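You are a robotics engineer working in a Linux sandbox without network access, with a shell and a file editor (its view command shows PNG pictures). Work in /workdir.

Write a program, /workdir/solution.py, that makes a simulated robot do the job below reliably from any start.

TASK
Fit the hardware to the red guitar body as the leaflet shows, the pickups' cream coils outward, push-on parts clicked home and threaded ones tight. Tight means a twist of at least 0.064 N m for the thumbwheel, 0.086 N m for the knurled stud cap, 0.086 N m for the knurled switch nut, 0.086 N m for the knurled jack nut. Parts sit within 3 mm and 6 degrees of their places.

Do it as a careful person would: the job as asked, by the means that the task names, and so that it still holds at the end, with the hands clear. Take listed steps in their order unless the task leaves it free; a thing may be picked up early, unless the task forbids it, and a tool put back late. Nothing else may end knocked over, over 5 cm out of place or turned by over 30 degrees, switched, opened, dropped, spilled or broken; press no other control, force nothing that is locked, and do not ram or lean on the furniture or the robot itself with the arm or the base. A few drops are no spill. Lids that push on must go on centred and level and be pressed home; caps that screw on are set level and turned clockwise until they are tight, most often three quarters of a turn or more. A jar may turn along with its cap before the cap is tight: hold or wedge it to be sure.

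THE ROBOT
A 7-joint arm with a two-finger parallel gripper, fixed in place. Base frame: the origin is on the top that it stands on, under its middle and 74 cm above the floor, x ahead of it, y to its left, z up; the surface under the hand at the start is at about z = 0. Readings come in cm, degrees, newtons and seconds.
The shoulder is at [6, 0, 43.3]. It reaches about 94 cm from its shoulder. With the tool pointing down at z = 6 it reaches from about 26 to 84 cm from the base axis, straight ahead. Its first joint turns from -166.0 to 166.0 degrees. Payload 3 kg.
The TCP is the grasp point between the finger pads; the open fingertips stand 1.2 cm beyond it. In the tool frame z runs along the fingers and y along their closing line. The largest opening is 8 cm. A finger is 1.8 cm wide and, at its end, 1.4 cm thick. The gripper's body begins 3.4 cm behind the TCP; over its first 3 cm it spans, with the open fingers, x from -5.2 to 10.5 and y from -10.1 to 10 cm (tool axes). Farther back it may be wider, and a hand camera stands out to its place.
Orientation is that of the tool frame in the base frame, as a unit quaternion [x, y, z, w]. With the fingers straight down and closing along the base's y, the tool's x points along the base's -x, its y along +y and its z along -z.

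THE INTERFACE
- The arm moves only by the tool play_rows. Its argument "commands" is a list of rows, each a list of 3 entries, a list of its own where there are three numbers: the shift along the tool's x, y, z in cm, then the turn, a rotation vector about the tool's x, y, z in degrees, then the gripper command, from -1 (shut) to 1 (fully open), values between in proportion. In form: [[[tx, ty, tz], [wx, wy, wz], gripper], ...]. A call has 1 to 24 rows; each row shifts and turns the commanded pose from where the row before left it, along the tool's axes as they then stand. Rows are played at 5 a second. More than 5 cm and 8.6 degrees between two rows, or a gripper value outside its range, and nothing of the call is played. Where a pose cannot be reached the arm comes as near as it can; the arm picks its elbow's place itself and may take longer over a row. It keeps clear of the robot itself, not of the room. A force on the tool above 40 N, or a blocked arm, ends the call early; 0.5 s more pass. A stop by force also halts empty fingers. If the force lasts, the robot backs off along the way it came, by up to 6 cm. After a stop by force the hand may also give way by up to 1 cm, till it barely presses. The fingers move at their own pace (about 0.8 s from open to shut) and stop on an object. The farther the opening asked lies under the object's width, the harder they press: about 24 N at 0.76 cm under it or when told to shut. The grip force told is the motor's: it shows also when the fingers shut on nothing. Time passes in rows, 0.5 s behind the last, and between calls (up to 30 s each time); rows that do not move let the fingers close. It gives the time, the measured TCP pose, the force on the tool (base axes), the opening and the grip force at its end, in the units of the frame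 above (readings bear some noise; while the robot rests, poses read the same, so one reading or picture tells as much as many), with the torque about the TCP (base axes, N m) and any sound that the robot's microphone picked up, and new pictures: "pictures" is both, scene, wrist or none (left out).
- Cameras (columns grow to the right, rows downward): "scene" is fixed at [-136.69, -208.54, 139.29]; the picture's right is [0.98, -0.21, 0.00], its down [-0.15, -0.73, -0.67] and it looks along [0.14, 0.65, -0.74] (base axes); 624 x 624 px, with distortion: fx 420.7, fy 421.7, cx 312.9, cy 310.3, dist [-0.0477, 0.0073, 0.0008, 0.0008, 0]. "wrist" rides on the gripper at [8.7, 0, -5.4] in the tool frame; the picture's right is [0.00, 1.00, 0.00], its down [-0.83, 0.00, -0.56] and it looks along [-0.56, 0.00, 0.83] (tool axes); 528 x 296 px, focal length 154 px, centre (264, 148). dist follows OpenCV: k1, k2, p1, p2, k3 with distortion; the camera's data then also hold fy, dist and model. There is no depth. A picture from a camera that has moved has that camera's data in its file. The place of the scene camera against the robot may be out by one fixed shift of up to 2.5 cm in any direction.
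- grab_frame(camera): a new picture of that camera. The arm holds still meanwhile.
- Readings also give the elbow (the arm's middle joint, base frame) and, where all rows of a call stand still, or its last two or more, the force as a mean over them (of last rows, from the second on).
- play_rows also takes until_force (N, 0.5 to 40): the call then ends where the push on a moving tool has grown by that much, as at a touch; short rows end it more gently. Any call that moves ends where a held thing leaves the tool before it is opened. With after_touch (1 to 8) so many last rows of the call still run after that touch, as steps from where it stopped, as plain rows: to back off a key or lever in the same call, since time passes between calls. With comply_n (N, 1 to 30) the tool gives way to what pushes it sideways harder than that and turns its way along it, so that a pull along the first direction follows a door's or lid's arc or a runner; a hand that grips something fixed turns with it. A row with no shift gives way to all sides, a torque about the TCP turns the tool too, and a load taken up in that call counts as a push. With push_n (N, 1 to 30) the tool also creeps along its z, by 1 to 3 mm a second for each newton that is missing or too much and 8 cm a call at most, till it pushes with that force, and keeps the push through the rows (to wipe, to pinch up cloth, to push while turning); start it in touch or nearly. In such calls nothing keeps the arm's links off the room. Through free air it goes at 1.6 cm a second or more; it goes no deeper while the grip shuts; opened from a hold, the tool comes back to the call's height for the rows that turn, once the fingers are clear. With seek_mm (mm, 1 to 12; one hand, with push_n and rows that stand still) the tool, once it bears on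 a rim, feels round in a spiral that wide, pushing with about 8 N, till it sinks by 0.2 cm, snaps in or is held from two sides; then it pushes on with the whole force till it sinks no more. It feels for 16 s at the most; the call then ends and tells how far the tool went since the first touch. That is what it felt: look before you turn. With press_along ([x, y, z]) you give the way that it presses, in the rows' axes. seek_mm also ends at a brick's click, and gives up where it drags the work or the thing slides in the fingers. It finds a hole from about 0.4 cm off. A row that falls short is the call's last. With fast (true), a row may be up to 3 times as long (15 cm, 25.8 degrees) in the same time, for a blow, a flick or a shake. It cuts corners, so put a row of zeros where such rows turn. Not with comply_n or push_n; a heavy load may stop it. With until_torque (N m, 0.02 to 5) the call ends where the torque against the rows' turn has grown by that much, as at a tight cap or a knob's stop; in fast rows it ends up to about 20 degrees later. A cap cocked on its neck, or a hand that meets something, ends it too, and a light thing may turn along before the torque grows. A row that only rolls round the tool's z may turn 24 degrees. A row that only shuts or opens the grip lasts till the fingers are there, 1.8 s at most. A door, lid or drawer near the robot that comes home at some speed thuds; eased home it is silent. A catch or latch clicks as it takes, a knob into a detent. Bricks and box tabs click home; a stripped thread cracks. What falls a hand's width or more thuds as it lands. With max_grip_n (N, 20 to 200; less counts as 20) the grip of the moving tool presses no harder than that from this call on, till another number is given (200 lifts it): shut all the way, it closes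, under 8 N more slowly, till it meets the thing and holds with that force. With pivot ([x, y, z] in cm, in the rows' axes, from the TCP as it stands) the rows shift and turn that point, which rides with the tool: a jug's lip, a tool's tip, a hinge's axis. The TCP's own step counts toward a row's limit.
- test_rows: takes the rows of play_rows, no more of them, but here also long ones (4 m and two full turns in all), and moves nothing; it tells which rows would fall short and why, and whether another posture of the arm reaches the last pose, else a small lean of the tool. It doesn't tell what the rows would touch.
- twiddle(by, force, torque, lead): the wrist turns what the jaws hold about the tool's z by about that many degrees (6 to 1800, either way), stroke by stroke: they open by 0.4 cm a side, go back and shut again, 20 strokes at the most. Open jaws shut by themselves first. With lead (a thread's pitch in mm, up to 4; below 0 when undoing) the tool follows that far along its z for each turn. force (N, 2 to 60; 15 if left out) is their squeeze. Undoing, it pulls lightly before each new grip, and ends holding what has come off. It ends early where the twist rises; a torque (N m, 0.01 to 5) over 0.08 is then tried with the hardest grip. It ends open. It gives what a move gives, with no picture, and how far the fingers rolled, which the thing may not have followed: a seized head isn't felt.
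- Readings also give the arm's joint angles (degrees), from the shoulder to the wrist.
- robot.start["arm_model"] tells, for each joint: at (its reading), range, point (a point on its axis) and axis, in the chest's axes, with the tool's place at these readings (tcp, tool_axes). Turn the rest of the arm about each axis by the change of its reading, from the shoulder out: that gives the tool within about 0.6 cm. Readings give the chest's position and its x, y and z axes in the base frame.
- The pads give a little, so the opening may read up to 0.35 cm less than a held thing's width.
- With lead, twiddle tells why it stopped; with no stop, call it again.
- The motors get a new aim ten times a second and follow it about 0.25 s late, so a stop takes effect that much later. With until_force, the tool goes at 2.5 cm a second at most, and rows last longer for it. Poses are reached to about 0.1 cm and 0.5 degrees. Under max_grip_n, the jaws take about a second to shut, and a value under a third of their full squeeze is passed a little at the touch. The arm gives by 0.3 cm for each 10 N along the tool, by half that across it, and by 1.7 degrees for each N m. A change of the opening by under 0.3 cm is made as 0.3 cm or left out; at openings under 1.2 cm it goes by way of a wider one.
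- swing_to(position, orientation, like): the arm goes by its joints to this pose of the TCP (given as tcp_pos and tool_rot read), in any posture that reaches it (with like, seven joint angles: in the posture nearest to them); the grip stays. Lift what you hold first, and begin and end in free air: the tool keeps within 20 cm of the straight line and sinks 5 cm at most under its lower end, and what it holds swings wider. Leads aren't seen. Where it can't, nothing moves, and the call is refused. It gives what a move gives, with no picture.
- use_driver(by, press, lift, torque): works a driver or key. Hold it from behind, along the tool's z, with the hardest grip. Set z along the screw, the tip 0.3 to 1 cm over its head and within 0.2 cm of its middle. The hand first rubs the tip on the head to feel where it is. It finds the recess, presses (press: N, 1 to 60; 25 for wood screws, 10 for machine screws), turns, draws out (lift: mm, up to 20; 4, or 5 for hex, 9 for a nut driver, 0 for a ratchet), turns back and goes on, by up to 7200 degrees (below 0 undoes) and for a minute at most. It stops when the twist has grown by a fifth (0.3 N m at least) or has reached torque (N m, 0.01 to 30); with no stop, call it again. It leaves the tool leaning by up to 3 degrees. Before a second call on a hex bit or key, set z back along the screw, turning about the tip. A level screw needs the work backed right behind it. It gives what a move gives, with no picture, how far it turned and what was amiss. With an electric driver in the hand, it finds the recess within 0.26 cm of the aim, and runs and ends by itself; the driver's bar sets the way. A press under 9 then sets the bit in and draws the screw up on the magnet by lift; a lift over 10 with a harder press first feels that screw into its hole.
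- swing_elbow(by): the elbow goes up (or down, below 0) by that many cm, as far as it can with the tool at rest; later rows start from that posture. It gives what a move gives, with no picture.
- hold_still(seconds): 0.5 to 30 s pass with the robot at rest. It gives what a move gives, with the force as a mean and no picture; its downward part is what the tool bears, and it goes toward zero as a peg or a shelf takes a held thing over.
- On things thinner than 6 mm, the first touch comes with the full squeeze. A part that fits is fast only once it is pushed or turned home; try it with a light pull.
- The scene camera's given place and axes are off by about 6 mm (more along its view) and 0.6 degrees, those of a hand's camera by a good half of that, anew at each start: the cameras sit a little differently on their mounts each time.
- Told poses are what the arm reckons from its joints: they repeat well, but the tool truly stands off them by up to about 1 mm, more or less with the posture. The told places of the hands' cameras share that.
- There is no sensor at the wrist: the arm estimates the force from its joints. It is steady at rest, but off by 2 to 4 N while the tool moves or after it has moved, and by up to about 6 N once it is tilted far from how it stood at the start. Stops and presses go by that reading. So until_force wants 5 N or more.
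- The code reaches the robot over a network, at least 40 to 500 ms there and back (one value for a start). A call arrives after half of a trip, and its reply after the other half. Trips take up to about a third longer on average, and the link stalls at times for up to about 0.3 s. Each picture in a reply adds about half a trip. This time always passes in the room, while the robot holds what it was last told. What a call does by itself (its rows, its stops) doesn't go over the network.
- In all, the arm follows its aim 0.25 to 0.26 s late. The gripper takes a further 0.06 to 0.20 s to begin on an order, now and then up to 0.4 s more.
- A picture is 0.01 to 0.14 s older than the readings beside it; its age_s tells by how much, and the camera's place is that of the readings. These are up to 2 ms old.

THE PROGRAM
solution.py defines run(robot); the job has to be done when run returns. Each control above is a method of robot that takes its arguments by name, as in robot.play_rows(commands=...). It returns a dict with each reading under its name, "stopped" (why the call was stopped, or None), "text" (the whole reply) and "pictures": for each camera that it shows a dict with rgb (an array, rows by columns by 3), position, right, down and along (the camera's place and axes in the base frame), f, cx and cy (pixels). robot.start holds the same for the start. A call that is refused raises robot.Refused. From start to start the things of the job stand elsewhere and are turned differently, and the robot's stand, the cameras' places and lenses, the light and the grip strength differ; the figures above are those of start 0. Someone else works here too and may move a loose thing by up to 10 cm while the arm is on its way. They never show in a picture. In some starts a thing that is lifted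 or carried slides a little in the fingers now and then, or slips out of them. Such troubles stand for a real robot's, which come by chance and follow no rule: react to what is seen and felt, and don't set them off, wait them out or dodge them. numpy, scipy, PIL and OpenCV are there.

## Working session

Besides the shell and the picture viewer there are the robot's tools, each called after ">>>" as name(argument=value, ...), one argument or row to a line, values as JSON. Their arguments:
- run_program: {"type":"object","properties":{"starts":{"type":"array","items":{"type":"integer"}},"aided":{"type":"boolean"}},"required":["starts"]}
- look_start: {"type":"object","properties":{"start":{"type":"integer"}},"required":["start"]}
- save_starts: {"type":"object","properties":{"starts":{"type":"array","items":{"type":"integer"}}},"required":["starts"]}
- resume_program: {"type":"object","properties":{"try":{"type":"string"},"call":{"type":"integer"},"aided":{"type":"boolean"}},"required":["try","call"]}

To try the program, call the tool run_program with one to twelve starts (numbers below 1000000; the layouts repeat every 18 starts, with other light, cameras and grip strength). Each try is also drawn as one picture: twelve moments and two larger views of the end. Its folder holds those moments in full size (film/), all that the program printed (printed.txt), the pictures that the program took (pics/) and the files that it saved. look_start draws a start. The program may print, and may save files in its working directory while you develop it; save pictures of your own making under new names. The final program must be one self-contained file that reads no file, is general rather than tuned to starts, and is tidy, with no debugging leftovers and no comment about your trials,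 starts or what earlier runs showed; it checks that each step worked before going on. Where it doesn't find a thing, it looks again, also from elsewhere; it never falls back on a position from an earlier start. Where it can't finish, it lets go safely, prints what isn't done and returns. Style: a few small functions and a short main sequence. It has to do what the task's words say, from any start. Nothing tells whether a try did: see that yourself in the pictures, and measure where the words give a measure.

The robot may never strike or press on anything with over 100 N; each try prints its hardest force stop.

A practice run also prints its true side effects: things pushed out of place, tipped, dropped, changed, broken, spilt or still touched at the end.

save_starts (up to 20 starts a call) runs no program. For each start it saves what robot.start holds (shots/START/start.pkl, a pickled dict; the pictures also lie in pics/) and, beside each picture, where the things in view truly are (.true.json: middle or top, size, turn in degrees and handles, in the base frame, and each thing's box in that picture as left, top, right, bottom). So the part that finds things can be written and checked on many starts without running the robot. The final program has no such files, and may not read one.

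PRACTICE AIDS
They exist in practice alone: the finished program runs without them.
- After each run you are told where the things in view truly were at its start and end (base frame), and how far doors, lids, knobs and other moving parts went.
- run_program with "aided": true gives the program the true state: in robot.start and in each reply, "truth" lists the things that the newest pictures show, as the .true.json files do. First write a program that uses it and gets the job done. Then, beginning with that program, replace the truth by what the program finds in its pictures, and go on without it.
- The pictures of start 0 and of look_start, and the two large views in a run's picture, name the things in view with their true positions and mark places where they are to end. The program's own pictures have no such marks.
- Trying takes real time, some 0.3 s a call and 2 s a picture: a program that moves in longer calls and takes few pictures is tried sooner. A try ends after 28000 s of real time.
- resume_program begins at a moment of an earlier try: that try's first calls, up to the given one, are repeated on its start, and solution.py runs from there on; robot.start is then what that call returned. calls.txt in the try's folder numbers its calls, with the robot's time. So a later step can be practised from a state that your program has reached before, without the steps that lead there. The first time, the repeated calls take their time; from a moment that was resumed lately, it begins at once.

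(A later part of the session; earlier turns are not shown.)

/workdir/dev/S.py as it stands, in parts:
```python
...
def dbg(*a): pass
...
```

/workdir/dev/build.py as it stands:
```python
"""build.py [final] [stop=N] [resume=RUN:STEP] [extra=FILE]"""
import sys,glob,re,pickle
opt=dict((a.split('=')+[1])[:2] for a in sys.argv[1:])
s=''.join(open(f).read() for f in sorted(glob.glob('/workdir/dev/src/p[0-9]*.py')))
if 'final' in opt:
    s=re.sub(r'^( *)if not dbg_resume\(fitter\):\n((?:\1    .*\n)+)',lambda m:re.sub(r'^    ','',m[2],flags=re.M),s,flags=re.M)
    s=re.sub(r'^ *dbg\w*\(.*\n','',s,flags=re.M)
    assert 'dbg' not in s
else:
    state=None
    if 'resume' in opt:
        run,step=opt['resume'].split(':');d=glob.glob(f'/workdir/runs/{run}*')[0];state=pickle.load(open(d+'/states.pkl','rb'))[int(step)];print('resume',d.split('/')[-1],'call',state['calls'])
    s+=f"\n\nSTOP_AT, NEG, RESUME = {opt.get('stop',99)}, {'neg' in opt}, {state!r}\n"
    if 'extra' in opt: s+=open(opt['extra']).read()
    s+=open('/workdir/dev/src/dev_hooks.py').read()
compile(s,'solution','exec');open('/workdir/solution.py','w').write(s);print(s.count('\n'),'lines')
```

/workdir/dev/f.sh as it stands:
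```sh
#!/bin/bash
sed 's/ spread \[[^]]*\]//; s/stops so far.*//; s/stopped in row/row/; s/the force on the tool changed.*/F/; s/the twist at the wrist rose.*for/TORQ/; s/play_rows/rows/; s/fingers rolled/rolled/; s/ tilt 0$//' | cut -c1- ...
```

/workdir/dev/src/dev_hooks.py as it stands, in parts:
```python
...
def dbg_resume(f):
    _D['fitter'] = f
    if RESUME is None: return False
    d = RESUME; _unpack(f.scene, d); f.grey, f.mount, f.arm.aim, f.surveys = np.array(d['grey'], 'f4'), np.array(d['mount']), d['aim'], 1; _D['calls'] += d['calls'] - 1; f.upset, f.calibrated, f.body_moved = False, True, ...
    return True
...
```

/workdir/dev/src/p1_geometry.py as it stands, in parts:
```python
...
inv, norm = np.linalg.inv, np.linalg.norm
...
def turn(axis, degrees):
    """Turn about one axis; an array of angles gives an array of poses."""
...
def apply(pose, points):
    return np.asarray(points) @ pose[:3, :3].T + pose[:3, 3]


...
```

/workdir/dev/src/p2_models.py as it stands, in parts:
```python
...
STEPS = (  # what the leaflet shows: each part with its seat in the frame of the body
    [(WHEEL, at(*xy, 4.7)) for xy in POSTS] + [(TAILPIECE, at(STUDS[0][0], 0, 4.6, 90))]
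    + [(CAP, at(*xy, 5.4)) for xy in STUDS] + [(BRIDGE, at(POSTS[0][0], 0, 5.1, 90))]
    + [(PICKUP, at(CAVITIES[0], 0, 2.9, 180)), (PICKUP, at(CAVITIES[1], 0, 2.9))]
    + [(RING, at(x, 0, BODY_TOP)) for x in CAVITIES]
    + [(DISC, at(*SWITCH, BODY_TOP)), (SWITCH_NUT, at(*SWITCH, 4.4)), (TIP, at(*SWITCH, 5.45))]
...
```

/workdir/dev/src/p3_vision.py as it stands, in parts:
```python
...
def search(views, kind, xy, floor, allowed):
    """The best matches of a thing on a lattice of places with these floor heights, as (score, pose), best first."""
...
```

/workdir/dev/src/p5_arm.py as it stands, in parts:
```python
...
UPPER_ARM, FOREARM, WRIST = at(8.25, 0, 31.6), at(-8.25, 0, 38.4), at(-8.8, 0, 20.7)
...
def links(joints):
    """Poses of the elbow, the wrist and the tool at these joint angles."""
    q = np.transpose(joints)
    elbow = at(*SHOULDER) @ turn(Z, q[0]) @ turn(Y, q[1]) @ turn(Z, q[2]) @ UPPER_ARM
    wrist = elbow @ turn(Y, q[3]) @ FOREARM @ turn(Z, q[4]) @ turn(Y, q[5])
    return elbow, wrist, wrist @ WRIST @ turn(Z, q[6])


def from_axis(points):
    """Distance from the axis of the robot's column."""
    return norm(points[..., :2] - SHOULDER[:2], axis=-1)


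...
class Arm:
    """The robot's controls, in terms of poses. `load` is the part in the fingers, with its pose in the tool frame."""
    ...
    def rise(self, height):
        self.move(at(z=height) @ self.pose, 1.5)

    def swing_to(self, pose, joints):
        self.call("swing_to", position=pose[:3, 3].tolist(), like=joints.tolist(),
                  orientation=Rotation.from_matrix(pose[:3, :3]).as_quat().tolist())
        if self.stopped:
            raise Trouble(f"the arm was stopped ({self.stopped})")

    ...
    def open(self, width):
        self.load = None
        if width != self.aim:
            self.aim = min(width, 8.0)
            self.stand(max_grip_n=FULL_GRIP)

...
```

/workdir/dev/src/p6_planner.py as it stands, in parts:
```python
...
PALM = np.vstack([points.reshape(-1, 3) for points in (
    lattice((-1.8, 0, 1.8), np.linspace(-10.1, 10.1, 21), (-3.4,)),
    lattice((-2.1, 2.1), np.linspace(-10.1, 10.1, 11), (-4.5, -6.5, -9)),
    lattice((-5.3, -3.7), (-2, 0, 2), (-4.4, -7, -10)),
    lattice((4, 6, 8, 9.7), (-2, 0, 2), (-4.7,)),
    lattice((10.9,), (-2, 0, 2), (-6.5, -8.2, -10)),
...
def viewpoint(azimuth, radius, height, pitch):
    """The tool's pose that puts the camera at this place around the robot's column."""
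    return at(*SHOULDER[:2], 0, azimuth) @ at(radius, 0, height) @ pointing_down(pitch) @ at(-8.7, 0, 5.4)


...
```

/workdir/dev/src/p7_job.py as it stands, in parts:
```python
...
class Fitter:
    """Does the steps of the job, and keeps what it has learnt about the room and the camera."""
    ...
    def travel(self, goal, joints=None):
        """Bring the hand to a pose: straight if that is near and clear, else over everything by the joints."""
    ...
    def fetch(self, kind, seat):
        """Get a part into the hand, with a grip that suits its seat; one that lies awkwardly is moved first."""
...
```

```bash
cd /workdir/dev; cat S.py; cat > t11.py <<'E'
import re,glob,numpy as np
from S import *
rows=[]
for f in sorted(glob.glob('/workdir/runs/035_*/dbg.txt')):
    prev=None
    for l in open(f):
        m=re.search(r'q \[([^\]]*)\]',l)
        if 'REFUSED swing_to' in l:
            q=np.array(eval(re.search(r"'like': (\[[^\]]*\])",l)[1])); rows.append((f[14:25],0,prev,q))
        elif m:
            q=np.array(m[1].split(),float)
            if 'swing_to' in l and prev is not None and np.abs(q-prev)[:6].max()>3: rows.append((f[14:25],1,prev,q))
            prev=q
print(len(rows))
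seen=set()
for f,ok,a,b in rows:
    if (max(abs(a[4]),abs(b[4]))>100 or not ok) and (f,tuple(b.round())) not in seen:
        seen.add((f,tuple(b.round())))
        e,w,t=links(np.linspace(a,b,20))
        print(f,'ok ' if ok else 'REF',a.astype(int),b.astype(int),'wr',from_axis(w[:,:3,3]).min().round(1),from_axis(w[-1,:3,3]).round(1),'z',t[:,2,3].min().round(1),t[-1,2,3].round(1))
E
python t11.py | sort -k2,2 | cut -c1-150 | head -90
```

```text
from util import *
import time
for f in sorted(glob.glob('/workdir/dev/src/p[0-9]*.py')): exec(compile(open(f).read(),f,'exec'))
def dbg(*a): pass
def off(*a): return ''
where=off
TRUTH=json.load(open('/workdir/dev/truth.json'))
NAMES={'thumbwheel':WHEEL,'tailpiece':TAILPIECE,'knurled stud cap':CAP,'saddle bridge':BRIDGE,'pickup':PICKUP,'pickup ring':RING,'switch disc':DISC,'knurled switch nut':SWITCH_NUT,'switch tip':TIP,'jack plate':JACK_PLATE,'knurled jack nut':JACK_NUT,'control plate':CONTROL_PLATE,'tone knob':CREAM_KNOB,'volume knob':BLACK_KNOB,'guitar body':BODY,'parts board':BOARD,'leaflet':LEAFLET}
def tpose(t):
    k=NAMES[t['name']]
    if k is TIP: return at(*t['centre'][:2],round(t['centre'][2]-.5,1),t['yaw']+90)
    if k is LEAFLET: return at(*t['centre'][:2],0,t['yaw'])@at(0,-9.65)
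    return at(*t['centre'][:2],t['foot_top_z'][0],t['yaw'])
def mkview(l):
    T=np.eye(4);T[:3,:3]=l['R'];T[:3,3]=l['tcp'];return View(l['pic'],T,l.get('width',8))
def err(k,a,b):
    d=inv(b)@a;return np.r_[a[:2,3]-b[:2,3],0 if k.period==15 else wrap(heading(d[:2,0]),k.period)]
BYNAME={k.name:k for k in NAMES.values()}
def scene(s):
    d=pickle.load(open('/workdir/dev/scenes.pkl','rb'))[s];sc=Scene()
    sc.table=Thing(Kind('table',[Block(*d['table'][0])]),d['table'][1]);sc.body=Thing(BODY,d['body']);sc.leaflet=Thing(LEAFLET,d['leaflet'])
    sc.boards=[Thing(BOARD,p) for p in d['boards']];sc.loose=[Thing(BYNAME[n],p) for n,p in d['loose']];return sc
def crop(l,P,half=30,z=4):
    v=mkview(l);v.mount=l['mount'] if l.get('mount') is not None else np.zeros(6);u=v.pixels(np.array(P,float))
    M=np.float32([[z,0,half*z-u[0]*z],[0,z,half*z-u[1]*z]]);return cv2.warpAffine(l['pic']['rgb'],M,(2*half*z,2*half*z),flags=cv2.INTER_CUBIC)
def runs(pat): return sorted(os.path.basename(d) for d in glob.glob(f'/workdir/runs/{pat}*'))
def load(run): return pickle.load(open((glob.glob(f'/workdir/runs/{run}/log.pkl') or glob.glob(f'/workdir/runs/{run}*/log.pkl'))[0],'rb'))
def states(run): return pickle.load(open(f'/workdir/runs/{run}/states.pkl','rb'))
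3320
035_start11 REF [   5   37  -43  150 -130  -21  -83] [  18   29  -11  153  -79    0 -121] wr 29.1 29.1 z 7.0 7.1
035_start11 REF [   5   37  -43  150 -130  -21  -83] [ -31   32  -13  146  -63    1 -114] wr 32.1 33.5 z 6.4 6.6
035_start12 REF [-29  25  14 149  59  -4 -29] [ 13  27  25 145 125 -14   4] wr 33.2 35.0 z 11.0 11.1
035_start13 REF [ 28  19 -23 156 -58  -8 -44] [  72   22  -26  151 -131  -12  -60] wr 29.9 32.5 z 12.9 12.9
035_start13 REF [-22  25  12 146  61  -1 -40] [ 17  26  23 148 125 -12   2] wr 33.6 33.6 z 11.0 11.2
035_start15 REF [-105   15   28  171  -50   14 -142] [ -38   27   10  155 -115   -9    0] wr 20.7 28.4 z 11.3 11.3
035_start2/ REF [ 55  21 -22 154 -68 -11 -15] [  80   24  -29  148 -129  -15  -26] wr 30.9 33.9 z 12.9 12.9
035_start8/ REF [-72  25  12 147  59  -1 -66] [-40  26  23 148 123 -12  -6] wr 33.4 33.4 z 10.9 11.1
035_start1/ ok  [  -1   24   -3  153 -137   -2  -45] [  6  22  -1 156 -74  -1 -32] wr 29.1 29.1 z 10.1 10.9
035_start1/ ok  [  -9   24    0  155 -103    0    4] [  0  24   0 156 -45   0   2] wr 28.6 28.6 z 9.7 9.7
035_start1/ ok  [  11   33   11  150 -117    7  107] [  18   33    6  148 -120    4 -153] wr 30.5 31.8 z 6.1 6.1
035_start1/ ok  [  11   33   12  150 -117    7 -137] [  18   33    7  148 -121    4 -153] wr 30.6 31.8 z 6.2 6.2
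035_start1/ ok  [  12   33   11  150 -117    6  107] [  18   33    6  149 -120    4 -154] wr 30.5 31.1 z 6.0 6.0
035_start1/ ok  [  12   33   11  150 -117    7  107] [  17   33    7  148 -121    4 -153] wr 30.5 31.8 z 6.1 6.2
035_start1/ ok  [  12   33   11  150 -117    7  107] [  17   33    7  149 -120    4 -154] wr 30.5 31.1 z 6.1 6.1
035_start1/ ok  [  12   33   11  150 -117    7  107] [  17   33    7  149 -121    4 -153] wr 30.5 31.1 z 6.1 6.1
035_start1/ ok  [  12   33   11  150 -117    7  107] [  17   33    7  149 -121    4 -154] wr 30.5 31.1 z 6.1 6.1
035_start1/ ok  [  12   33   11  150 -117    7  107] [  18   33    7  149 -120    4 -154] wr 30.5 31.1 z 6.1 6.1
035_start1/ ok  [  16   33    7  149 -119    5 -155] [  12   33   11  150 -117    7  107] wr 30.5 30.5 z 6.0 6.1
035_start1/ ok  [  17   33    7  148 -121    4 -153] [  11   33   12  150 -117    7  107] wr 30.6 30.6 z 6.2 6.2
035_start1/ ok  [  18   23   15  160 -116    6  -28] [  66   17  -25  157 -130   -9   39] wr 26.4 29.6 z 10.1 13.7
035_start1/ ok  [  18   33    6  148 -120    4 -153] [  12   34   11  150 -118    7  108] wr 30.3 30.3 z 5.7 5.7
035_start1/ ok  [  18   33    6  149 -120    4 -154] [  11   33   11  150 -117    7  107] wr 30.5 30.5 z 6.0 6.1
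035_start1/ ok  [  18   33    6  149 -120    4 -154] [  12   33   11  150 -117    7  108] wr 30.5 30.5 z 6.0 6.1
035_start1/ ok  [  26   23  -30  150 -127  -15   38] [ -1  26 -16 144 -63  -2  15] wr 33.4 36.3 z 12.3 12.3
035_start1/ ok  [  28   23  -32  150 -124  -15   34] [ 28  22 -28 153 -62  -8  21] wr 31.5 31.5 z 13.2 13.5
035_start1/ ok  [  29   10   -3  168 -110    0 -102] [ 37  12   0 153 -55  31 -51] wr 23.2 32.5 z 13.7 15.6
035_start1/ ok  [  3  14  -9 152 -66  19 -36] [  48   13  -17  163 -130   -5  -76] wr 26.1 26.1 z 13.6 14.0
035_start1/ ok  [  35   11    7  168  -69    1 -127] [  69   17  -27  157 -129  -10   38] wr 23.1 29.6 z 13.8 13.9
035_start1/ ok  [  48   14  -16  162 -133   -5  -72] [ 49  13  -9 149 -66  28 -36] wr 26.6 34.9 z 13.4 16.9
035_start1/ ok  [  48   14  -17  163 -130   -5  -76] [ 47  13  -8 150 -65  29 -37] wr 26.0 34.3 z 13.2 16.4
035_start1/ ok  [  49   14  -17  162 -132   -5  -74] [  0  20  -9 155 -66   0 -54] wr 26.7 30.2 z 12.1 12.1
035_start1/ ok  [  49   14  -18  163 -131   -5  -75] [ 48  13  -8 150 -65  29 -37] wr 26.0 34.3 z 13.2 16.4
035_start1/ ok  [  51   13  -19  163 -131   -5  -74] [ 49  13  -9 150 -65  28 -37] wr 26.2 34.3 z 13.6 16.4
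035_start1/ ok  [  66   17  -25  157 -130   -9   39] [  49   14  -17  162 -132   -5  -74] wr 26.7 26.7 z 13.7 13.7
035_start1/ ok  [  69   17  -27  157 -129  -10   38] [ 31  19 -23 158 -67  -5  43] wr 28.6 28.6 z 12.8 12.8
035_start1/ ok  [  7  26 -22 148 -67  -5 -34] [  20   26  -22  147 -128  -12  -49] wr 33.9 34.5 z 11.1 11.3
035_start1/ ok  [  78   21  -28  150 -136  -14  -50] [ 30  22 -17 151 -91  -8 -48] wr 32.5 32.5 z 12.7 12.7
035_start1/ ok  [ -1  14  -9 152 -66  19 -36] [  51   13  -19  163 -131   -5  -74] wr 26.2 26.2 z 13.6 14.0
035_start1/ ok  [ -4  11 -10 157 -66  17 -36] [  49   13  -18  163 -131   -5  -75] wr 26.2 26.2 z 13.8 14.0
035_start1/ ok  [ -4  12  -9 157 -66  17 -36] [  48   13  -16  162 -133   -5  -72] wr 26.8 26.8 z 13.8 14.1
035_start1/ ok  [ -69   25    2  151 -109   50   -3] [-40  25   1 147 -41  47 -87] wr 31.7 34.3 z 10.2 10.2
035_start1/ ok  [ -8  23  -1 152 -51   3 -69] [  47   21   -3  157 -103   -1  -91] wr 28.6 28.6 z 10.9 11.0
035_start1/ ok  [ 14  17   8 163  41   1  12] [ 27  17   1 163 107   0  13] wr 25.4 25.4 z 11.7 12.0
035_start1/ ok  [ 19  18   0 160  43  -1   0] [ 28  17   0 162 108   0  11] wr 26.0 26.0 z 12.1 12.1
035_start1/ ok  [ 20  23  -2 157  66   0  -2] [ 33  23  -5 157 121   2  -2] wr 28.2 28.2 z 10.1 10.1
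035_start1/ ok  [ 24  25   9 153  47  -3  16] [ 33  25  12 152 112  -5  24] wr 30.5 31.2 z 10.0 10.0
035_start1/ ok  [ 26  17   3 162 107   0  13] [ 20  15  -1 149  54  31   5] wr 26.1 34.7 z 11.9 15.1
035_start1/ ok  [ 27  17   1 163 107   0  13] [ -8  17   5 165  48   4 -39] wr 24.0 24.0 z 10.9 10.9
035_start1/ ok  [ 27  23 -23 152 -64 -11  27] [  28   23  -32  150 -124  -15   34] wr 31.9 33.4 z 13.1 13.3
035_start1/ ok  [ 28  17   0 162 108   0  11] [ 14  17   8 162  49   2   4] wr 26.0 26.1 z 11.8 11.8
035_start1/ ok  [ 32  23  -4 157 122   2  -3] [ 31  23 -10 155  60  -1   6] wr 28.2 29.6 z 10.0 11.5
035_start1/ ok  [ 36  25   9 153 112  -4  24] [ 19  22  14 155  52   0  11] wr 29.9 29.9 z 9.8 11.1
035_start1/ ok  [ 37  30   1 139 -54  10 -56] [  22   24    1  156 -103    0  -66] wr 28.6 28.6 z 9.2 9.8
035_start1/ ok  [ 51  17  -1 158 -97  -3 -67] [  78   21  -28  150 -136  -14  -50] wr 28.7 33.6 z 13.2 13.8
035_start1/ ok  [-11  16  21 161 -67   6 -11] [  26   23  -30  150 -127  -15   38] wr 27.1 33.4 z 12.5 13.2
035_start1/ ok  [-15  24   4 151 -68   7 -62] [  19   21    9  161 -130    4  -80] wr 26.0 26.0 z 10.0 10.5
035_start1/ ok  [-27  20  10 157  52   8 -69] [ 26  17   3 162 107   0  13] wr 26.1 26.1 z 10.7 12.0
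035_start1/ ok  [-37  22 -20 161  62   4  50] [-71  23 -18 162 125   9  55] wr 25.1 25.1 z 9.9 9.9
035_start1/ ok  [-39  24   3 145 -39  51 -85] [ -67   25    9  153 -102   53   -2] wr 30.5 30.5 z 10.5 10.5
035_start1/ ok  [-72  21 -17 163 123   7  57] [-49  22  -8 162  69   8  41] wr 24.8 25.1 z 9.2 9.2
035_start10 ok  [   2   20   24  164 -110    9 -103] [  58   16  -21  158 -134   -8  -67] wr 24.5 29.0 z 11.3 13.8
035_start10 ok  [   9   33   10  150 -120    6  105] [  20   33    2  147 -127    1 -149] wr 30.5 32.4 z 6.1 6.2
035_start10 ok  [   9   33   10  150 -120    6  105] [  20   33    3  147 -128    2 -148] wr 30.5 32.4 z 6.1 6.1
035_start10 ok  [   9   33   10  150 -120    6  106] [  20   33    3  147 -128    1 -148] wr 30.5 32.4 z 6.1 6.3
035_start10 ok  [   9   33   11  150 -119    7  105] [  19   33    3  147 -127    2 -149] wr 30.5 32.4 z 6.1 6.1
035_start10 ok  [   9   33   11  150 -119    7  105] [  19   33    3  147 -128    2 -149] wr 30.5 32.4 z 6.1 6.1
035_start10 ok  [  10   33   10  150 -120    6  106] [  19   33    3  147 -127    2 -150] wr 30.5 32.4 z 6.1 6.1
035_start10 ok  [  10   33   10  150 -120    6  106] [  20   33    2  147 -128    1 -148] wr 30.5 32.4 z 6.1 6.2
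035_start10 ok  [  15   23    4  156 -106    1  -54] [  31   25   -8  153 -117   -4 -158] wr 28.9 30.5 z 9.8 9.8
035_start10 ok  [  18   33    4  148 -126    2 -150] [   8   33   11  150 -120    7  105] wr 30.5 30.5 z 6.1 6.1
035_start10 ok  [  19   33    3  147 -127    2 -150] [   9   33   11  150 -120    7  105] wr 30.5 30.5 z 6.1 6.1
035_start10 ok  [  19   33    3  147 -128    2 -149] [   9   33   10  150 -119    6  105] wr 30.5 30.5 z 6.1 6.1
035_start10 ok  [  20   29    7  151 -102    3  108] [  24   29    4  150 -103    2 -153] wr 30.8 31.5 z 8.0 8.0
035_start10 ok  [  20   29    7  151 -102    4  108] [  24   30    4  150 -104    2 -151] wr 30.8 31.2 z 7.5 7.5
035_start10 ok  [  20   29    7  151 -103    3  109] [  25   30    3  150 -103    1 -152] wr 30.8 31.2 z 7.5 7.5
035_start10 ok  [  20   30    8  151 -101    4  107] [  24   30    4  150 -104    2 -152] wr 30.6 31.2 z 7.5 7.5
035_start10 ok  [  20   33    2  147 -127    1 -149] [   9   33   10  150 -120    6  106] wr 30.5 30.5 z 6.1 6.1
035_start10 ok  [  20   33    3  147 -128    1 -148] [   9   33   11  150 -119    7  104] wr 30.5 30.5 z 6.1 6.1
035_start10 ok  [  20   33    3  147 -128    2 -148] [   9   33   10  150 -120    6  105] wr 30.5 30.5 z 6.1 6.1
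035_start10 ok  [  24   29    4  151 -101    2 -155] [  20   30    7  151 -103    3  109] wr 30.6 30.6 z 7.5 7.5
035_start10 ok  [  25   30    3  150 -103    1 -152] [  20   30    8  151 -102    4  108] wr 30.6 30.6 z 7.5 7.5
035_start10 ok  [  25   30    3  150 -103    1 -153] [  20   30    7  151 -102    4  109] wr 30.6 30.6 z 7.4 7.4
035_start10 ok  [  3  21  14 152 138  -8 -32] [ -4  20  18 155  70  -3 -27] wr 30.3 30.3 z 12.2 12.5
035_start10 ok  [  34   52   18   99 -104   52  -41] [ 39  51   9  96 -52  44 -43] wr 56.3 57.7 z 8.6 8.6
035_start10 ok  [  56   26  -34  146 -126  -18  -26] [ 69  31 -17 136 -64   0  -2] wr 35.6 40.3 z 11.4 11.4
035_start10 ok  [  57   26  -34  145 -127  -18  -25] [  0  17   7 162 -85   2   3] wr 26.1 26.1 z 12.1 12.2
035_start10 ok  [  58   16  -21  158 -134   -8  -67] [ 53  14  -9 147 -67  27 -33] wr 29.0 36.0 z 13.6 17.1
035_start10 ok  [  58   16  -21  159 -133   -8  -68] [ 53  14  -9 148 -66  27 -34] wr 28.4 35.4 z 13.4 16.7
```

```bash
cd /workdir/dev; cat >> t11.py <<'E'
print('-----')
def selfgap(q):
    e,w,t=links(q)
    fore=e@turn(Y,q[3])@FOREARM
    P=apply(inv(fore@turn(Z,q[4])),apply(t,PALM[:-48]))
    return P
out=[]
for f,ok,a,b in rows:
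    if b[5]<-8: out.append((b[5],b[6],b[4],ok,f))
for o in sorted(set(out)): print(o[4],'ok ' if o[3] else 'REF',np.round(o[:3]))
E
python t11.py | sed -n '/-----/,$p' | awk 'NR<60' | cut -c1-100; cd ../runs; for s in 2:1137 8:525 12:614 15:664; do echo; sed -n "$((${s#*:}+2)),$((${s#*:}+16))p" 035_start${s%:*}/dbg.txt | ../dev/f.sh 150; done
```

```text
-----
035_start8/ ok  [-18. -67. 127.]
035_start10 ok  [ -18.  -26. -126.]
035_start10 ok  [ -18.  -25. -127.]
035_start2/ ok  [ -18.  -13. -128.]
035_start2/ ok  [ -18.  -11. -130.]
035_start15 ok  [ -18.   34. -125.]
035_start5/ ok  [-17. -64. 126.]
035_start12 ok  [ -17.  -53. -132.]
035_start2/ ok  [ -17.  -26. -127.]
035_start13 ok  [ -17.   34. -125.]
035_start13 ok  [ -17.   36. -127.]
035_start12 ok  [ -17.   37. -124.]
035_start12 ok  [ -17.   41. -128.]
035_start12 ok  [ -17.   41. -127.]
035_start12 ok  [ -16.  -96. -125.]
035_start13 ok  [ -16.  -92. -129.]
035_start5/ ok  [ -16.  -29. -130.]
035_start2/ ok  [ -16.  -24. -130.]
035_start2/ ok  [ -16.  -22. -132.]
035_start2/ ok  [ -16.   31. -126.]
035_start2/ ok  [ -16.   33. -128.]
035_start12 ok  [ -16.   40. -127.]
035_start2/ REF [ -15.  -26. -130.]
035_start15 ok  [ -15.  -97. -126.]
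035_start13 ok  [ -15.  -93. -128.]
035_start15 ok  [ -15.  -92. -132.]
035_start8/ ok  [-15. -83.  76.]
035_start17 ok  [ -15.  -53. -131.]
035_start8/ ok  [-15. -47. -51.]
035_start4/ ok  [ -15.  -30. -125.]
035_start5/ ok  [ -15.  -28. -131.]
035_start4/ ok  [ -15.  -23. -131.]
035_start4/ ok  [ -15.  -22. -128.]
035_start1/ ok  [ -15.   34. -124.]
035_start1/ ok  [ -15.   38. -127.]
035_start12 REF [-15.   4. 126.]
035_start5/ ok  [ -14. -117.  128.]
035_start10 ok  [ -14.  -94. -128.]
035_start10 ok  [ -14.  -88. -134.]
035_start15 ok  [ -14.  -59. -133.]
035_start13 ok  [ -14.  -59. -131.]
035_start1/ ok  [ -14.  -50. -136.]
035_start10 ok  [-14. -49. -72.]
035_start4/ ok  [-14. -38. -55.]
035_start8/ ok  [-14. -37.   5.]
035_start8/ ok  [ -14.  -33. -131.]
035_start5/ ok  [ -14.  -32. -127.]
035_start2/ ok  [ -14.  -29. -121.]
035_start5/ ok  [-14. 113. 136.]
035_start2/ ok  [ -13.  -96. -127.]
035_start4/ ok  [ -13.  -93. -125.]
035_start4/ ok  [ -13.  -92. -126.]
035_start17 ok  [ -13.  -34. -122.]
035_start4/ ok  [ -13.  -33. -134.]
035_start4/ ok  [ -13.  -21. -132.]
035_start15 ok  [-13.  28. -68.]
035_start4/ ok  [ -13.   30. -125.]
035_start13 REF [ -13.  -60. -131.]

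==== step 16 cream knob call 939 real 2837
  . 940 t1899.3 swing_to   [16.03 40.98 10.37] F [0.3, 0.9, -2.1] w 2.31 g 40.7 q [ 76  25   0 148   0   6 -43]  
  . 941 t1900.2 rows 2  [16.01 40.93  4.91] F [-0.7, 0.4, -0.3] w 2.31 g 40.5 q [ 75  35   0 144   0   0 -43]  
  . 942 t1905.0 rows 21 {'until_force': 6} [15.98 40.94  1.96] F [1.4, 0.2, -0.1] w 2.3 g 41.1 q [ 76  41   0 141   0  -3 -42]  
  . 943 t1906.4 rows 3 {'max_grip_n': 200} [15.98 40.94  1.95] F [1.4, 0.0, 0.1] w 3.41 g 0.1 q [ 76  41   0 141   0  -3 -42]  
  . 944 t1907.6 rows 3  [16.   41.    4.92] F [0.6, -1.5, -2.1] w 3.41 g 0.1 q [ 76  36   0 144  -1   0 -42]  
  . 945 t1908.9 rows 4  [16.   40.98  7.86] F [3.8, -0.4, -1.8] w 3.41 g 0.1 q [ 75  30   0 146  -1   3 -42]  
  . 946 t1910.3 rows 3 {'max_grip_n': 200} [15.99 40.98  7.85] F [3.9, -0.4, -1.8] w 3.41 g 0.1 q [ 75  30   0 146  -1   3 -42]  
  . 947 t1911.1 rows 1  [16.   41.03  9.74] F [0.9, 1.5, -1.7] w 3.41 g 0.0 q [ 75  26   0 147  -1   5 -42]  
  . 948 t1913.5 swing_to   [17.35 39.46 11.9 ] F [0.7, -0.2, 0.6] w 3.41 g 0.0 q [ 79  25 -16 148 -68  -5 -31]  
  . 949 t1915.8 swing_to   [19.26 25.22 13.79] F [0.4, 1.0, -2.1] w 3.41 g 0.1 q [  83   22  -32  148 -132  -16  -22]  
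  . pic 115
body [0.02 0.02] -0.01 [ 0.02  0.   -0.03] support 0.65
seated cream knob [ 0.02  0.01 -0.07] -0.0 support 0.2 like 0.01 | off [  3.31 -15.69] foot 4.60 yaw -0.0
  . 952 t1918.7 rows 3 {'max_grip_n': 200} [19.27 25.21 13.75] F [1.2, -0.2, -2.5] w 7.98 g 0.0 q [  83   23  -32  148 -132  -16  -23]  

==== step 6 pickup call 448 real 1546
  . 449 t1099.2 rows 1  [ 21.44 -38.95  11.45] F [-1.6, -0.4, -1.7] w 6.89 g 41.8 q [-71  25  11 147  59   0 -65]  
  . 450 t1102.2 swing_to   [-10.98 -42.97  11.05] F [-0.6, 0.1, -2.0] w 6.89 g 42.3 q [-111   26    0  141    0   11 -141]  
  . 451 t1103.4 rows 2  [-11.05 -43.11   5.58] F [1.4, -0.2, -1.1] w 6.89 g 42.0 q [-111   36    0  137    0    6 -141]  
  . 452 t1108.5 rows 21 {'until_force': 6} [-11.07 -43.     2.65] F [0.3, -1.4, -1.4] w 6.89 g 42.4 q [-112   41    0  135    0    3 -141]  
  . 453 t1110.2 rows 3 {'max_grip_n': 200} [-11.07 -43.     2.65] F [0.4, -1.5, -0.1] w 7.99 g 0.0 q [-112   41    0  135    0    3 -141]  
  . 454 t1111.6 rows 3  [-10.94 -42.95   5.6 ] F [-0.6, -0.7, 1.8] w 7.99 g 0.1 q [-111   36    0  138   -1    4 -140]  
  . 455 t1113.3 rows 4  [-11.01 -43.05   8.59] F [0.6, -1.5, 0.4] w 7.99 g 0.0 q [-112   31    0  140   -1    8 -140]  
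  . 456 t1114.7 rows 3 {'max_grip_n': 200} [-11.   -43.05   8.56] F [0.7, -1.6, 0.4] w 7.99 g 0.0 q [-112   31    0  140   -1    8 -140]  
  . 457 t1115.9 rows 1  [-11.   -43.     9.75] F [-0.5, -1.2, -1.0] w 7.99 g 0.2 q [-112   29    0  140   -1    9 -140]  
  . 458 t1118.5 swing_to   [ 18.13 -36.92  10.74] F [-0.6, -1.6, -0.5] w 7.99 g 0.2 q [-85  23   5 151 -40   6 -75]  
  . 459 t1121.0 swing_to   [ 31.24 -13.98  12.04] F [-1.9, -0.5, -2.4] w 7.99 g 0.0 q [-56  17   9 162 -80   3 -10]  
  . pic 57
body [-0.01  0.03] 0.0 [-0.09  0.05 -0.02] support 0.77
seated pickup [0.03 0.   0.23] -0.8 support 0.33 like 0.0 | off [25.45 19.22] foot 2.90 yaw 88.0

==== step 6 pickup call 520 real 1536
  . 521 t1058.1 swing_to   [ 24.95 -37.02  11.16] F [-0.4, 0.7, -3.7] w 6.9 g 28.9 q [-39  25 -15 147  39  10  27]  
  . 522 t1059.1 rows 2  [ 25.01 -37.02   5.55] F [-0.4, 1.0, -4.0] w 6.9 g 29.0 q [-48  35  -5 142  46   4  21]  
  . 523 t1064.2 rows 20 {'until_force': 6} [ 25.02 -37.03   2.64] F [2.5, 0.9, -1.5] w 6.9 g 29.4 q [-54  41   0 139  48   0  18] row 20: F
  . 524 t1066.0 rows 3 {'max_grip_n': 200} [ 25.01 -37.03   2.64] F [2.2, 1.3, -1.7] w 8.0 g 0.1 q [-54  41   0 139  48   0  18]  
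  . 525 t1067.2 rows 3  [ 25.05 -36.98   5.66] F [1.5, 1.3, -1.3] w 8.0 g 0.1 q [-48  35  -5 142  46   4  20]  
  . 526 t1068.6 rows 4  [ 24.99 -37.     8.6 ] F [0.0, 3.7, -2.4] w 8.0 g 0.0 q [-43  30 -10 144  43   8  24]  
  . 527 t1069.4 rows 1  [ 25.03 -36.95   9.71] F [2.2, 2.2, -1.9] w 8.0 g 0.0 q [-41  27 -12 146  42   9  25]  
  . 528 t1071.6 swing_to   [ 41.67 -12.1   10.07] F [0.1, 0.6, -2.0] w 8.0 g 0.1 q [-22  23   0 153 -17   6  13]  
  . 529 t1073.7 swing_to   [32.47 14.23 12.03] F [-1.1, 1.5, -0.9] w 8.0 g 0.0 q [ -2  18  13 161 -76   4   0]  
  . pic 78
body [0.01 0.01] -0.02 [-0.07 -0.1  -0.01] support 0.7
seated pickup [ 0.09 -0.03  0.11] -0.6 support 0.26 like 0.01 | off [ 7.59 38.69] foot 2.90 yaw 174.3
  . 532 t1076.8 swing_to   [41.5  10.63 14.31] F [1.6, 3.8, 0.7] w 8.0 g 0.0 q [ 12  15   7 149 -38  33   0]  
  . 533 t1078.4 swing_to   [38.78 17.61 20.65] F [0.3, 3.6, -0.7] w 8.0 g 0.0 q [ 27  13   1 136   0  63   0]  

==== step 7 pickup call 567 real 1612
  . 568 t1138.8 swing_to   [  3.99 -43.08  11.31] F [1.7, 0.8, 0.1] w 6.89 g 39.8 q [-106   26   11  138    2   29 -158]  
  . 569 t1139.7 rows 2  [  3.96 -42.99   5.72] F [-0.3, -1.4, -0.8] w 6.89 g 40.0 q [-105   35    9  135    1   22 -158]  
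  . 570 t1144.3 rows 20 {'until_force': 6} [  3.98 -43.02   2.89] F [1.4, 0.2, -1.5] w 6.89 g 39.3 q [-103   40    8  133    0   20 -157]  
  . 571 t1145.6 rows 3 {'max_grip_n': 200} [  3.99 -43.     2.85] F [1.1, 0.2, -0.2] w 7.98 g 0.0 q [-103   40    8  133    0   20 -157]  
  . 572 t1146.8 rows 3  [  4.   -42.98   5.78] F [1.0, -2.8, -1.1] w 7.98 g 0.0 q [-105   35    9  135    0   23 -157]  
  . 573 t1148.2 rows 4  [  4.05 -42.94   8.77] F [1.7, -2.1, -0.2] w 7.98 g 0.0 q [-106   30   10  137    1   26 -157]  
  . 574 t1149.3 rows 3 {'max_grip_n': 200} [  4.04 -42.96   8.76] F [1.9, -2.2, -0.2] w 7.98 g 0.0 q [-106   30   10  137    1   26 -157]  
  . 575 t1150.2 rows 1  [  4.03 -42.91   9.86] F [0.6, -0.7, -0.9] w 7.98 g 0.1 q [-106   28   11  138    1   27 -158]  
  . 576 t1152.6 swing_to   [ 36.34 -28.01  10.77] F [1.9, -1.6, 0.1] w 7.98 g 0.1 q [-55  25  16 145  63   8 -87]  
  . 577 t1155.0 swing_to   [32.2   1.18 11.98] F [2.3, 1.2, -0.1] w 7.98 g 0.0 q [ -4  22  20 153 127  -9 -20]  
  . pic 86
body [-0.02  0.01] 0.0 [-0.02 -0.01  0.  ] support 0.71
seated pickup [ 0.12 -0.11  0.14] -0.4 support 0.27 like 0.02 | off [ -0.5  -10.13] foot 0.00 yaw -180.0
  . 580 t1158.6 swing_to   [47.78  9.38 15.25] F [0.6, 0.5, -1.4] w 7.98 g 0.0 q [ -1  17  10 145  63  27  -9]  
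```

```bash
cd /workdir/dev; cat > x_swing.py <<'E'
CASES=[([5,37,-43,150,-130,-21,-83],[18.02063217533182, 29.02807719443713, -11.156647617386142, 153.68092303815442, -79.21627009330179, -0.7351134865688174, -121.65]),
([-29,25,14,149,59,-4,-29],[13.919674460626807, 27.835536893547157, 25.838967684693596, 145.94034467664974, 125.85850211349816, -14.542799815353149, 4.0]),
([55,21,-22,154,-68,-11,-15],[80.34847916690221, 24.061807627053664, -29.756472605409403, 148.9014807250875, -129.79018044052583, -15.269084430151992, -26.0]),
([-72,25,12,147,59,-1,-66],[-40.38780397644338, 26.28855590114308, 23.908433816421685, 148.72342225266325, 123.63806960052176, -12.450385898875282, -6.0]),
([-105,15,28,171,-50,14,-142],[-38.24889091570979, 27.560195577722727, 10.672781967351973, 155.21884892646406, -115.68835407357278, -9.543723496958862, 0.0])]
def run(robot):
    arm=Arm(robot); arm.open(2)
    def go(q,tag):
        q=np.array(q,float)
        try: arm.swing_to(links(q)[2],q); dbg(tag,'ok',q.round(),'got',arm.joints.round()); return True
        except Trouble as t: dbg(tag,'REF',q.round(),t); return False
    for a,b in CASES:
        a,b=np.array(a,float),np.array(b,float)
        up=a+(0,-20,0,0,0,0,0)
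        for leg in np.linspace(arm.joints,up,4)[1:]: go(leg,'to')
        go(a,'start')
        if not go(b,'CASE'):
            go(b+(0,-1,0,0,0,0,0),' q2-1') or go((a+b)/2,' half') and (go(b,' rest') or go((a+3*b)/4,' 3/4') and go(b,' rest'))
        go(arm.joints+(0,-20,0,0,0,0,0),'up')
E
python build.py extra=x_swing.py
```

```text
1486 lines
```

>>> run_program(
  starts=[12],
  aided=true,
)

```text
start 12: the program ran to its end; ended at 62 s after 32 calls; force stops 0; side effects: none; picture: runs/036_start12/film.png
truly, at the start (base frame, cm): guitar body middle [32.4, 12.6, 3.2], turned -94.0 degrees; pickup middle [24.9, -24.5, 1.2], turned -88.0 degrees; pickup middle [20.2, -38.3, 1.2], turned 177.0 degrees; tailpiece middle [6.8, 32.7, 0.7], turned 46.0 degrees; saddle bridge middle [21.9, 53.1, 0.7], turned 13.0 degrees; control plate middle [43.4, 50.1, 1.8], turned -79.0 degrees; switch disc middle [36.8, 52.3, 1.8], turned -79.0 degrees; jack plate middle [38.4, 44.5, 1.8], turned -79.0 degrees; pickup ring middle [43.4, -23.4, 2.1], turned -12.0 degrees; pickup ring middle [49.1, -24.7, 2.1], turned -12.0 degrees; thumbwheel middle [31.1, 52.7, 1.9], turned -79.0 degrees; knurled stud cap middle [15.1, 45.2, 0.6], turned -165.0 degrees; thumbwheel middle [32.1, 47.8, 1.9], turned -79.0 degrees; knurled stud cap middle [13.6, 38.1, 0.6], turned -133.0 degrees; knurled switch nut middle [38.5, -18.3, 2.0], turned -102.0 degrees; knurled jack nut middle [33.1, 42.9, 2.0], turned -79.0 degrees
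truly, at the end (base frame, cm): guitar body middle [32.4, 12.6, 3.2], turned -94.0 degrees; pickup middle [24.9, -24.5, 1.2], turned -88.0 degrees; pickup middle [20.2, -38.3, 1.2], turned 177.0 degrees; tailpiece middle [6.8, 32.7, 0.7], turned 46.0 degrees; control plate middle [43.4, 50.1, 1.8], turned -79.0 degrees; jack plate middle [38.4, 44.5, 1.8], turned -79.0 degrees; pickup ring middle [43.4, -23.4, 2.1], turned -12.0 degrees; pickup ring middle [49.1, -24.7, 2.1], turned -12.0 degrees; knurled stud cap middle [15.1, 45.2, 0.6], turned -165.0 degrees; knurled stud cap middle [13.6, 38.1, 0.6], turned -133.0 degrees; parts board middle [43.7, -23.5, 1.1], turned -102.0 degrees; leaflet middle [61.4, 11.0, 13.3], turned -90.0 degrees
```

```bash
cd /workdir/runs; grep -v "^  \." 036_start12/dbg.txt | cut -c1-200
```

```text
to ok [ 44.   3. -12. 150. -43.  17.  17.] got [ 44.   2. -11. 150. -43.  17.  18.]
to ok [ 25.  10. -27. 150. -86.  -2. -33.] got [ 25.  10. -28. 149. -89.  -2. -30.]
to ok [   5.   17.  -43.  150. -130.  -21.  -83.] got [   4.   17.  -42.  150. -130.  -21.  -83.]
start ok [   5.   37.  -43.  150. -130.  -21.  -83.] got [   4.   36.  -42.  150. -132.  -21.  -81.]
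CASE ok [  18.   29.  -11.  154.  -79.   -1. -122.] got [  16.   29.   -9.  154.  -80.    0. -122.]
up ok [  16.    9.   -9.  154.  -80.    0. -122.] got [  16.    9.   -9.  154.  -80.    1. -121.]
to ok [  1.   8.  -1. 152. -34.  -1. -91.] got [  4.   8.  -4. 152. -31.  -1. -92.]
to ok [-14.   6.   6. 150.  13.  -2. -60.] got [-16.   6.   8. 150.  12.  -2. -59.]
to ok [-29.   5.  14. 149.  59.  -4. -29.] got [-30.   5.  16. 149.  60.  -4. -30.]
start ok [-29.  25.  14. 149.  59.  -4. -29.] got [-30.  25.  15. 149.  58.  -5. -29.]
CASE ok [ 14.  28.  26. 146. 126. -15.   4.] got [ 12.  28.  28. 147. 121. -15.  10.]
up ok [ 12.   8.  28. 147. 121. -15.  10.] got [ 11.   8.  30. 148. 120. -15.  10.]
to ok [ 26.   6.  12. 150.  57. -14.   2.] got [ 26.   6.  12. 149.  59. -13.   0.]
to ok [ 40.   3.  -5. 152.  -5. -12.  -7.] got [ 16.   4.  24. 152.  12. -12. -21.]
to ok [ 55.   1. -22. 154. -68. -11. -15.] got [  5.   0.  29. 156. -60. -11. -22.]
start ok [ 55.  21. -22. 154. -68. -11. -15.] got [ 54.  21. -21. 154. -66. -11. -17.]
CASE ok [  80.   24.  -30.  149. -130.  -15.  -26.] got [  81.   24.  -31.  150. -127.  -15.  -29.]
up ok [  81.    4.  -31.  150. -127.  -15.  -29.] got [  82.    4.  -32.  150. -127.  -15.  -29.]
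to ok [ 31.   4. -17. 149. -65. -10. -41.] got [ 32.   4. -19. 149. -67. -11. -40.]
to ok [-20.   5.  -3. 148.  -3.  -6. -54.] got [-22.   5.  -2. 148.  -4.  -6. -52.]
to ok [-72.   5.  12. 147.  59.  -1. -66.] got [-66.   5.   6. 146.  63.  -0. -69.]
start ok [-72.  25.  12. 147.  59.  -1. -66.] got [-71.  25.  12. 147.  60.  -1. -67.]
CASE ok [-40.  26.  24. 149. 124. -12.  -6.] got [-41.  26.  26. 150. 120. -13.  -1.]
up ok [-41.   6.  26. 150. 120. -13.  -1.] got [-43.   6.  27. 149. 120. -13.  -2.]
to ok [-64.   3.  27. 157.  63.  -4. -49.] got [-50.   2.  14. 156.  67.  -3. -52.]
to ok [-84.  -1.  28. 164.   7.   5. -95.] got [-58.  -1.   1. 164.   3.   5. -93.]
to ok [-105.   -5.   28.  171.  -50.   14. -142.] got [-105.   -5.   28.  171.  -51.   14. -141.]
start ok [-105.   15.   28.  171.  -50.   14. -142.] got [-105.   15.   28.  171.  -52.   14. -141.]
CASE ok [ -38.   28.   11.  155. -116.  -10.    0.] got [ -39.   27.   11.  156. -114.   -9.   -2.]
up ok [ -39.    7.   11.  156. -114.   -9.   -2.] got [ -42.    8.   14.  156. -114.   -9.   -3.]
real 58 cpu 1
```

```bash
cd /workdir/dev; cat > x_swing.py <<'E'
def run(robot):
    f=Fitter(robot); dbg_resume(f); arm=f.arm
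    f.travel(viewpoint(-60,33,30,-34))
    way=f.fetch(*STEPS[6])
    def go(q,tag):
        q=np.array(q,float)
        try: arm.swing_to(links(q)[2],q); dbg(tag,'ok',q.round(),'got',arm.joints.round()); return True
        except Trouble as t: dbg(tag,'REF',q.round(),t); return False
    a,b=np.array([-29,25,14,149,59,-4,-29.]),np.array([13.919674460626807, 27.835536893547157, 25.838967684693596, 145.94034467664974, 125.85850211349816, -14.542799815353149, 4.0])
    arm.rise(6)
    for leg in np.linspace(arm.joints,a,3)[1:]: go(leg,'to')
    for k in range(3):
        go(b,'CASE'); go(a,'back')
    for d in (-1,-2,-4,-8):
        go(b+(0,d,0,0,0,0,0),f'q2{d}'); go(a,'back')
    for s in (.5,.75,.9,1): go(a+(b-a)*s,f'part {s}')
E
python build.py extra=x_swing.py resume=035_start12:6
```

```text
resume 035_start12 call 500
1483 lines
```

>>> run_program(
  starts=[12],
  aided=true,
)

```text
start 12: the program ran to its end; ended at 37 s after 36 calls; force stops 0; side effects: gb pickup1 is still touched; picture: runs/037_start12/film.png
truly, at the start (base frame, cm): guitar body middle [32.4, 12.6, 3.2], turned -94.0 degrees; pickup middle [24.9, -24.5, 1.2], turned -88.0 degrees; pickup middle [20.2, -38.3, 1.2], turned 177.0 degrees; tailpiece middle [6.8, 32.7, 0.7], turned 46.0 degrees; saddle bridge middle [21.9, 53.1, 0.7], turned 13.0 degrees; control plate middle [43.4, 50.1, 1.8], turned -79.0 degrees; switch disc middle [36.8, 52.3, 1.8], turned -79.0 degrees; jack plate middle [38.4, 44.5, 1.8], turned -79.0 degrees; pickup ring middle [43.4, -23.4, 2.1], turned -12.0 degrees; pickup ring middle [49.1, -24.7, 2.1], turned -12.0 degrees; thumbwheel middle [31.1, 52.7, 1.9], turned -79.0 degrees; knurled stud cap middle [15.1, 45.2, 0.6],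 turned -165.0 degrees; thumbwheel middle [32.1, 47.8, 1.9], turned -79.0 degrees; knurled stud cap middle [13.6, 38.1, 0.6], turned -133.0 degrees; knurled switch nut middle [38.5, -18.3, 2.0], turned -102.0 degrees; knurled jack nut middle [33.1, 42.9, 2.0], turned -79.0 degrees
truly, at the end (base frame, cm): guitar body middle [32.4, 12.6, 3.2], turned -94.0 degrees; pickup middle [24.9, -24.5, 1.2], turned -88.0 degrees; pickup middle [32.5, 13.9, 9.7], turned 87.0 degrees; control plate middle [43.4, 50.1, 1.8], turned -79.0 degrees; pickup ring middle [43.4, -23.4, 2.1], turned -12.0 degrees; pickup ring middle [49.1, -24.7, 2.1], turned -12.0 degrees; volume knob middle [26.1, -18.5, 0.7], turned 174.0 degrees; tone knob middle [6.4, -25.0, 0.7], turned 14.0 degrees; volume knob middle [7.9, -30.8, 0.7], turned 145.0 degrees; knurled switch nut middle [38.5, -18.3, 2.0], turned -102.0 degrees; switch tip middle [14.7, -26.8, 0.5], turned -120.0 degrees; leaflet middle [61.4, 11.0, 13.3], turned -90.0 degrees; parts board middle [38.0, 49.0, 1.1], turned -79.0 degrees; parts board middle [43.7, -23.5, 1.1], turned -102.0 degrees
```

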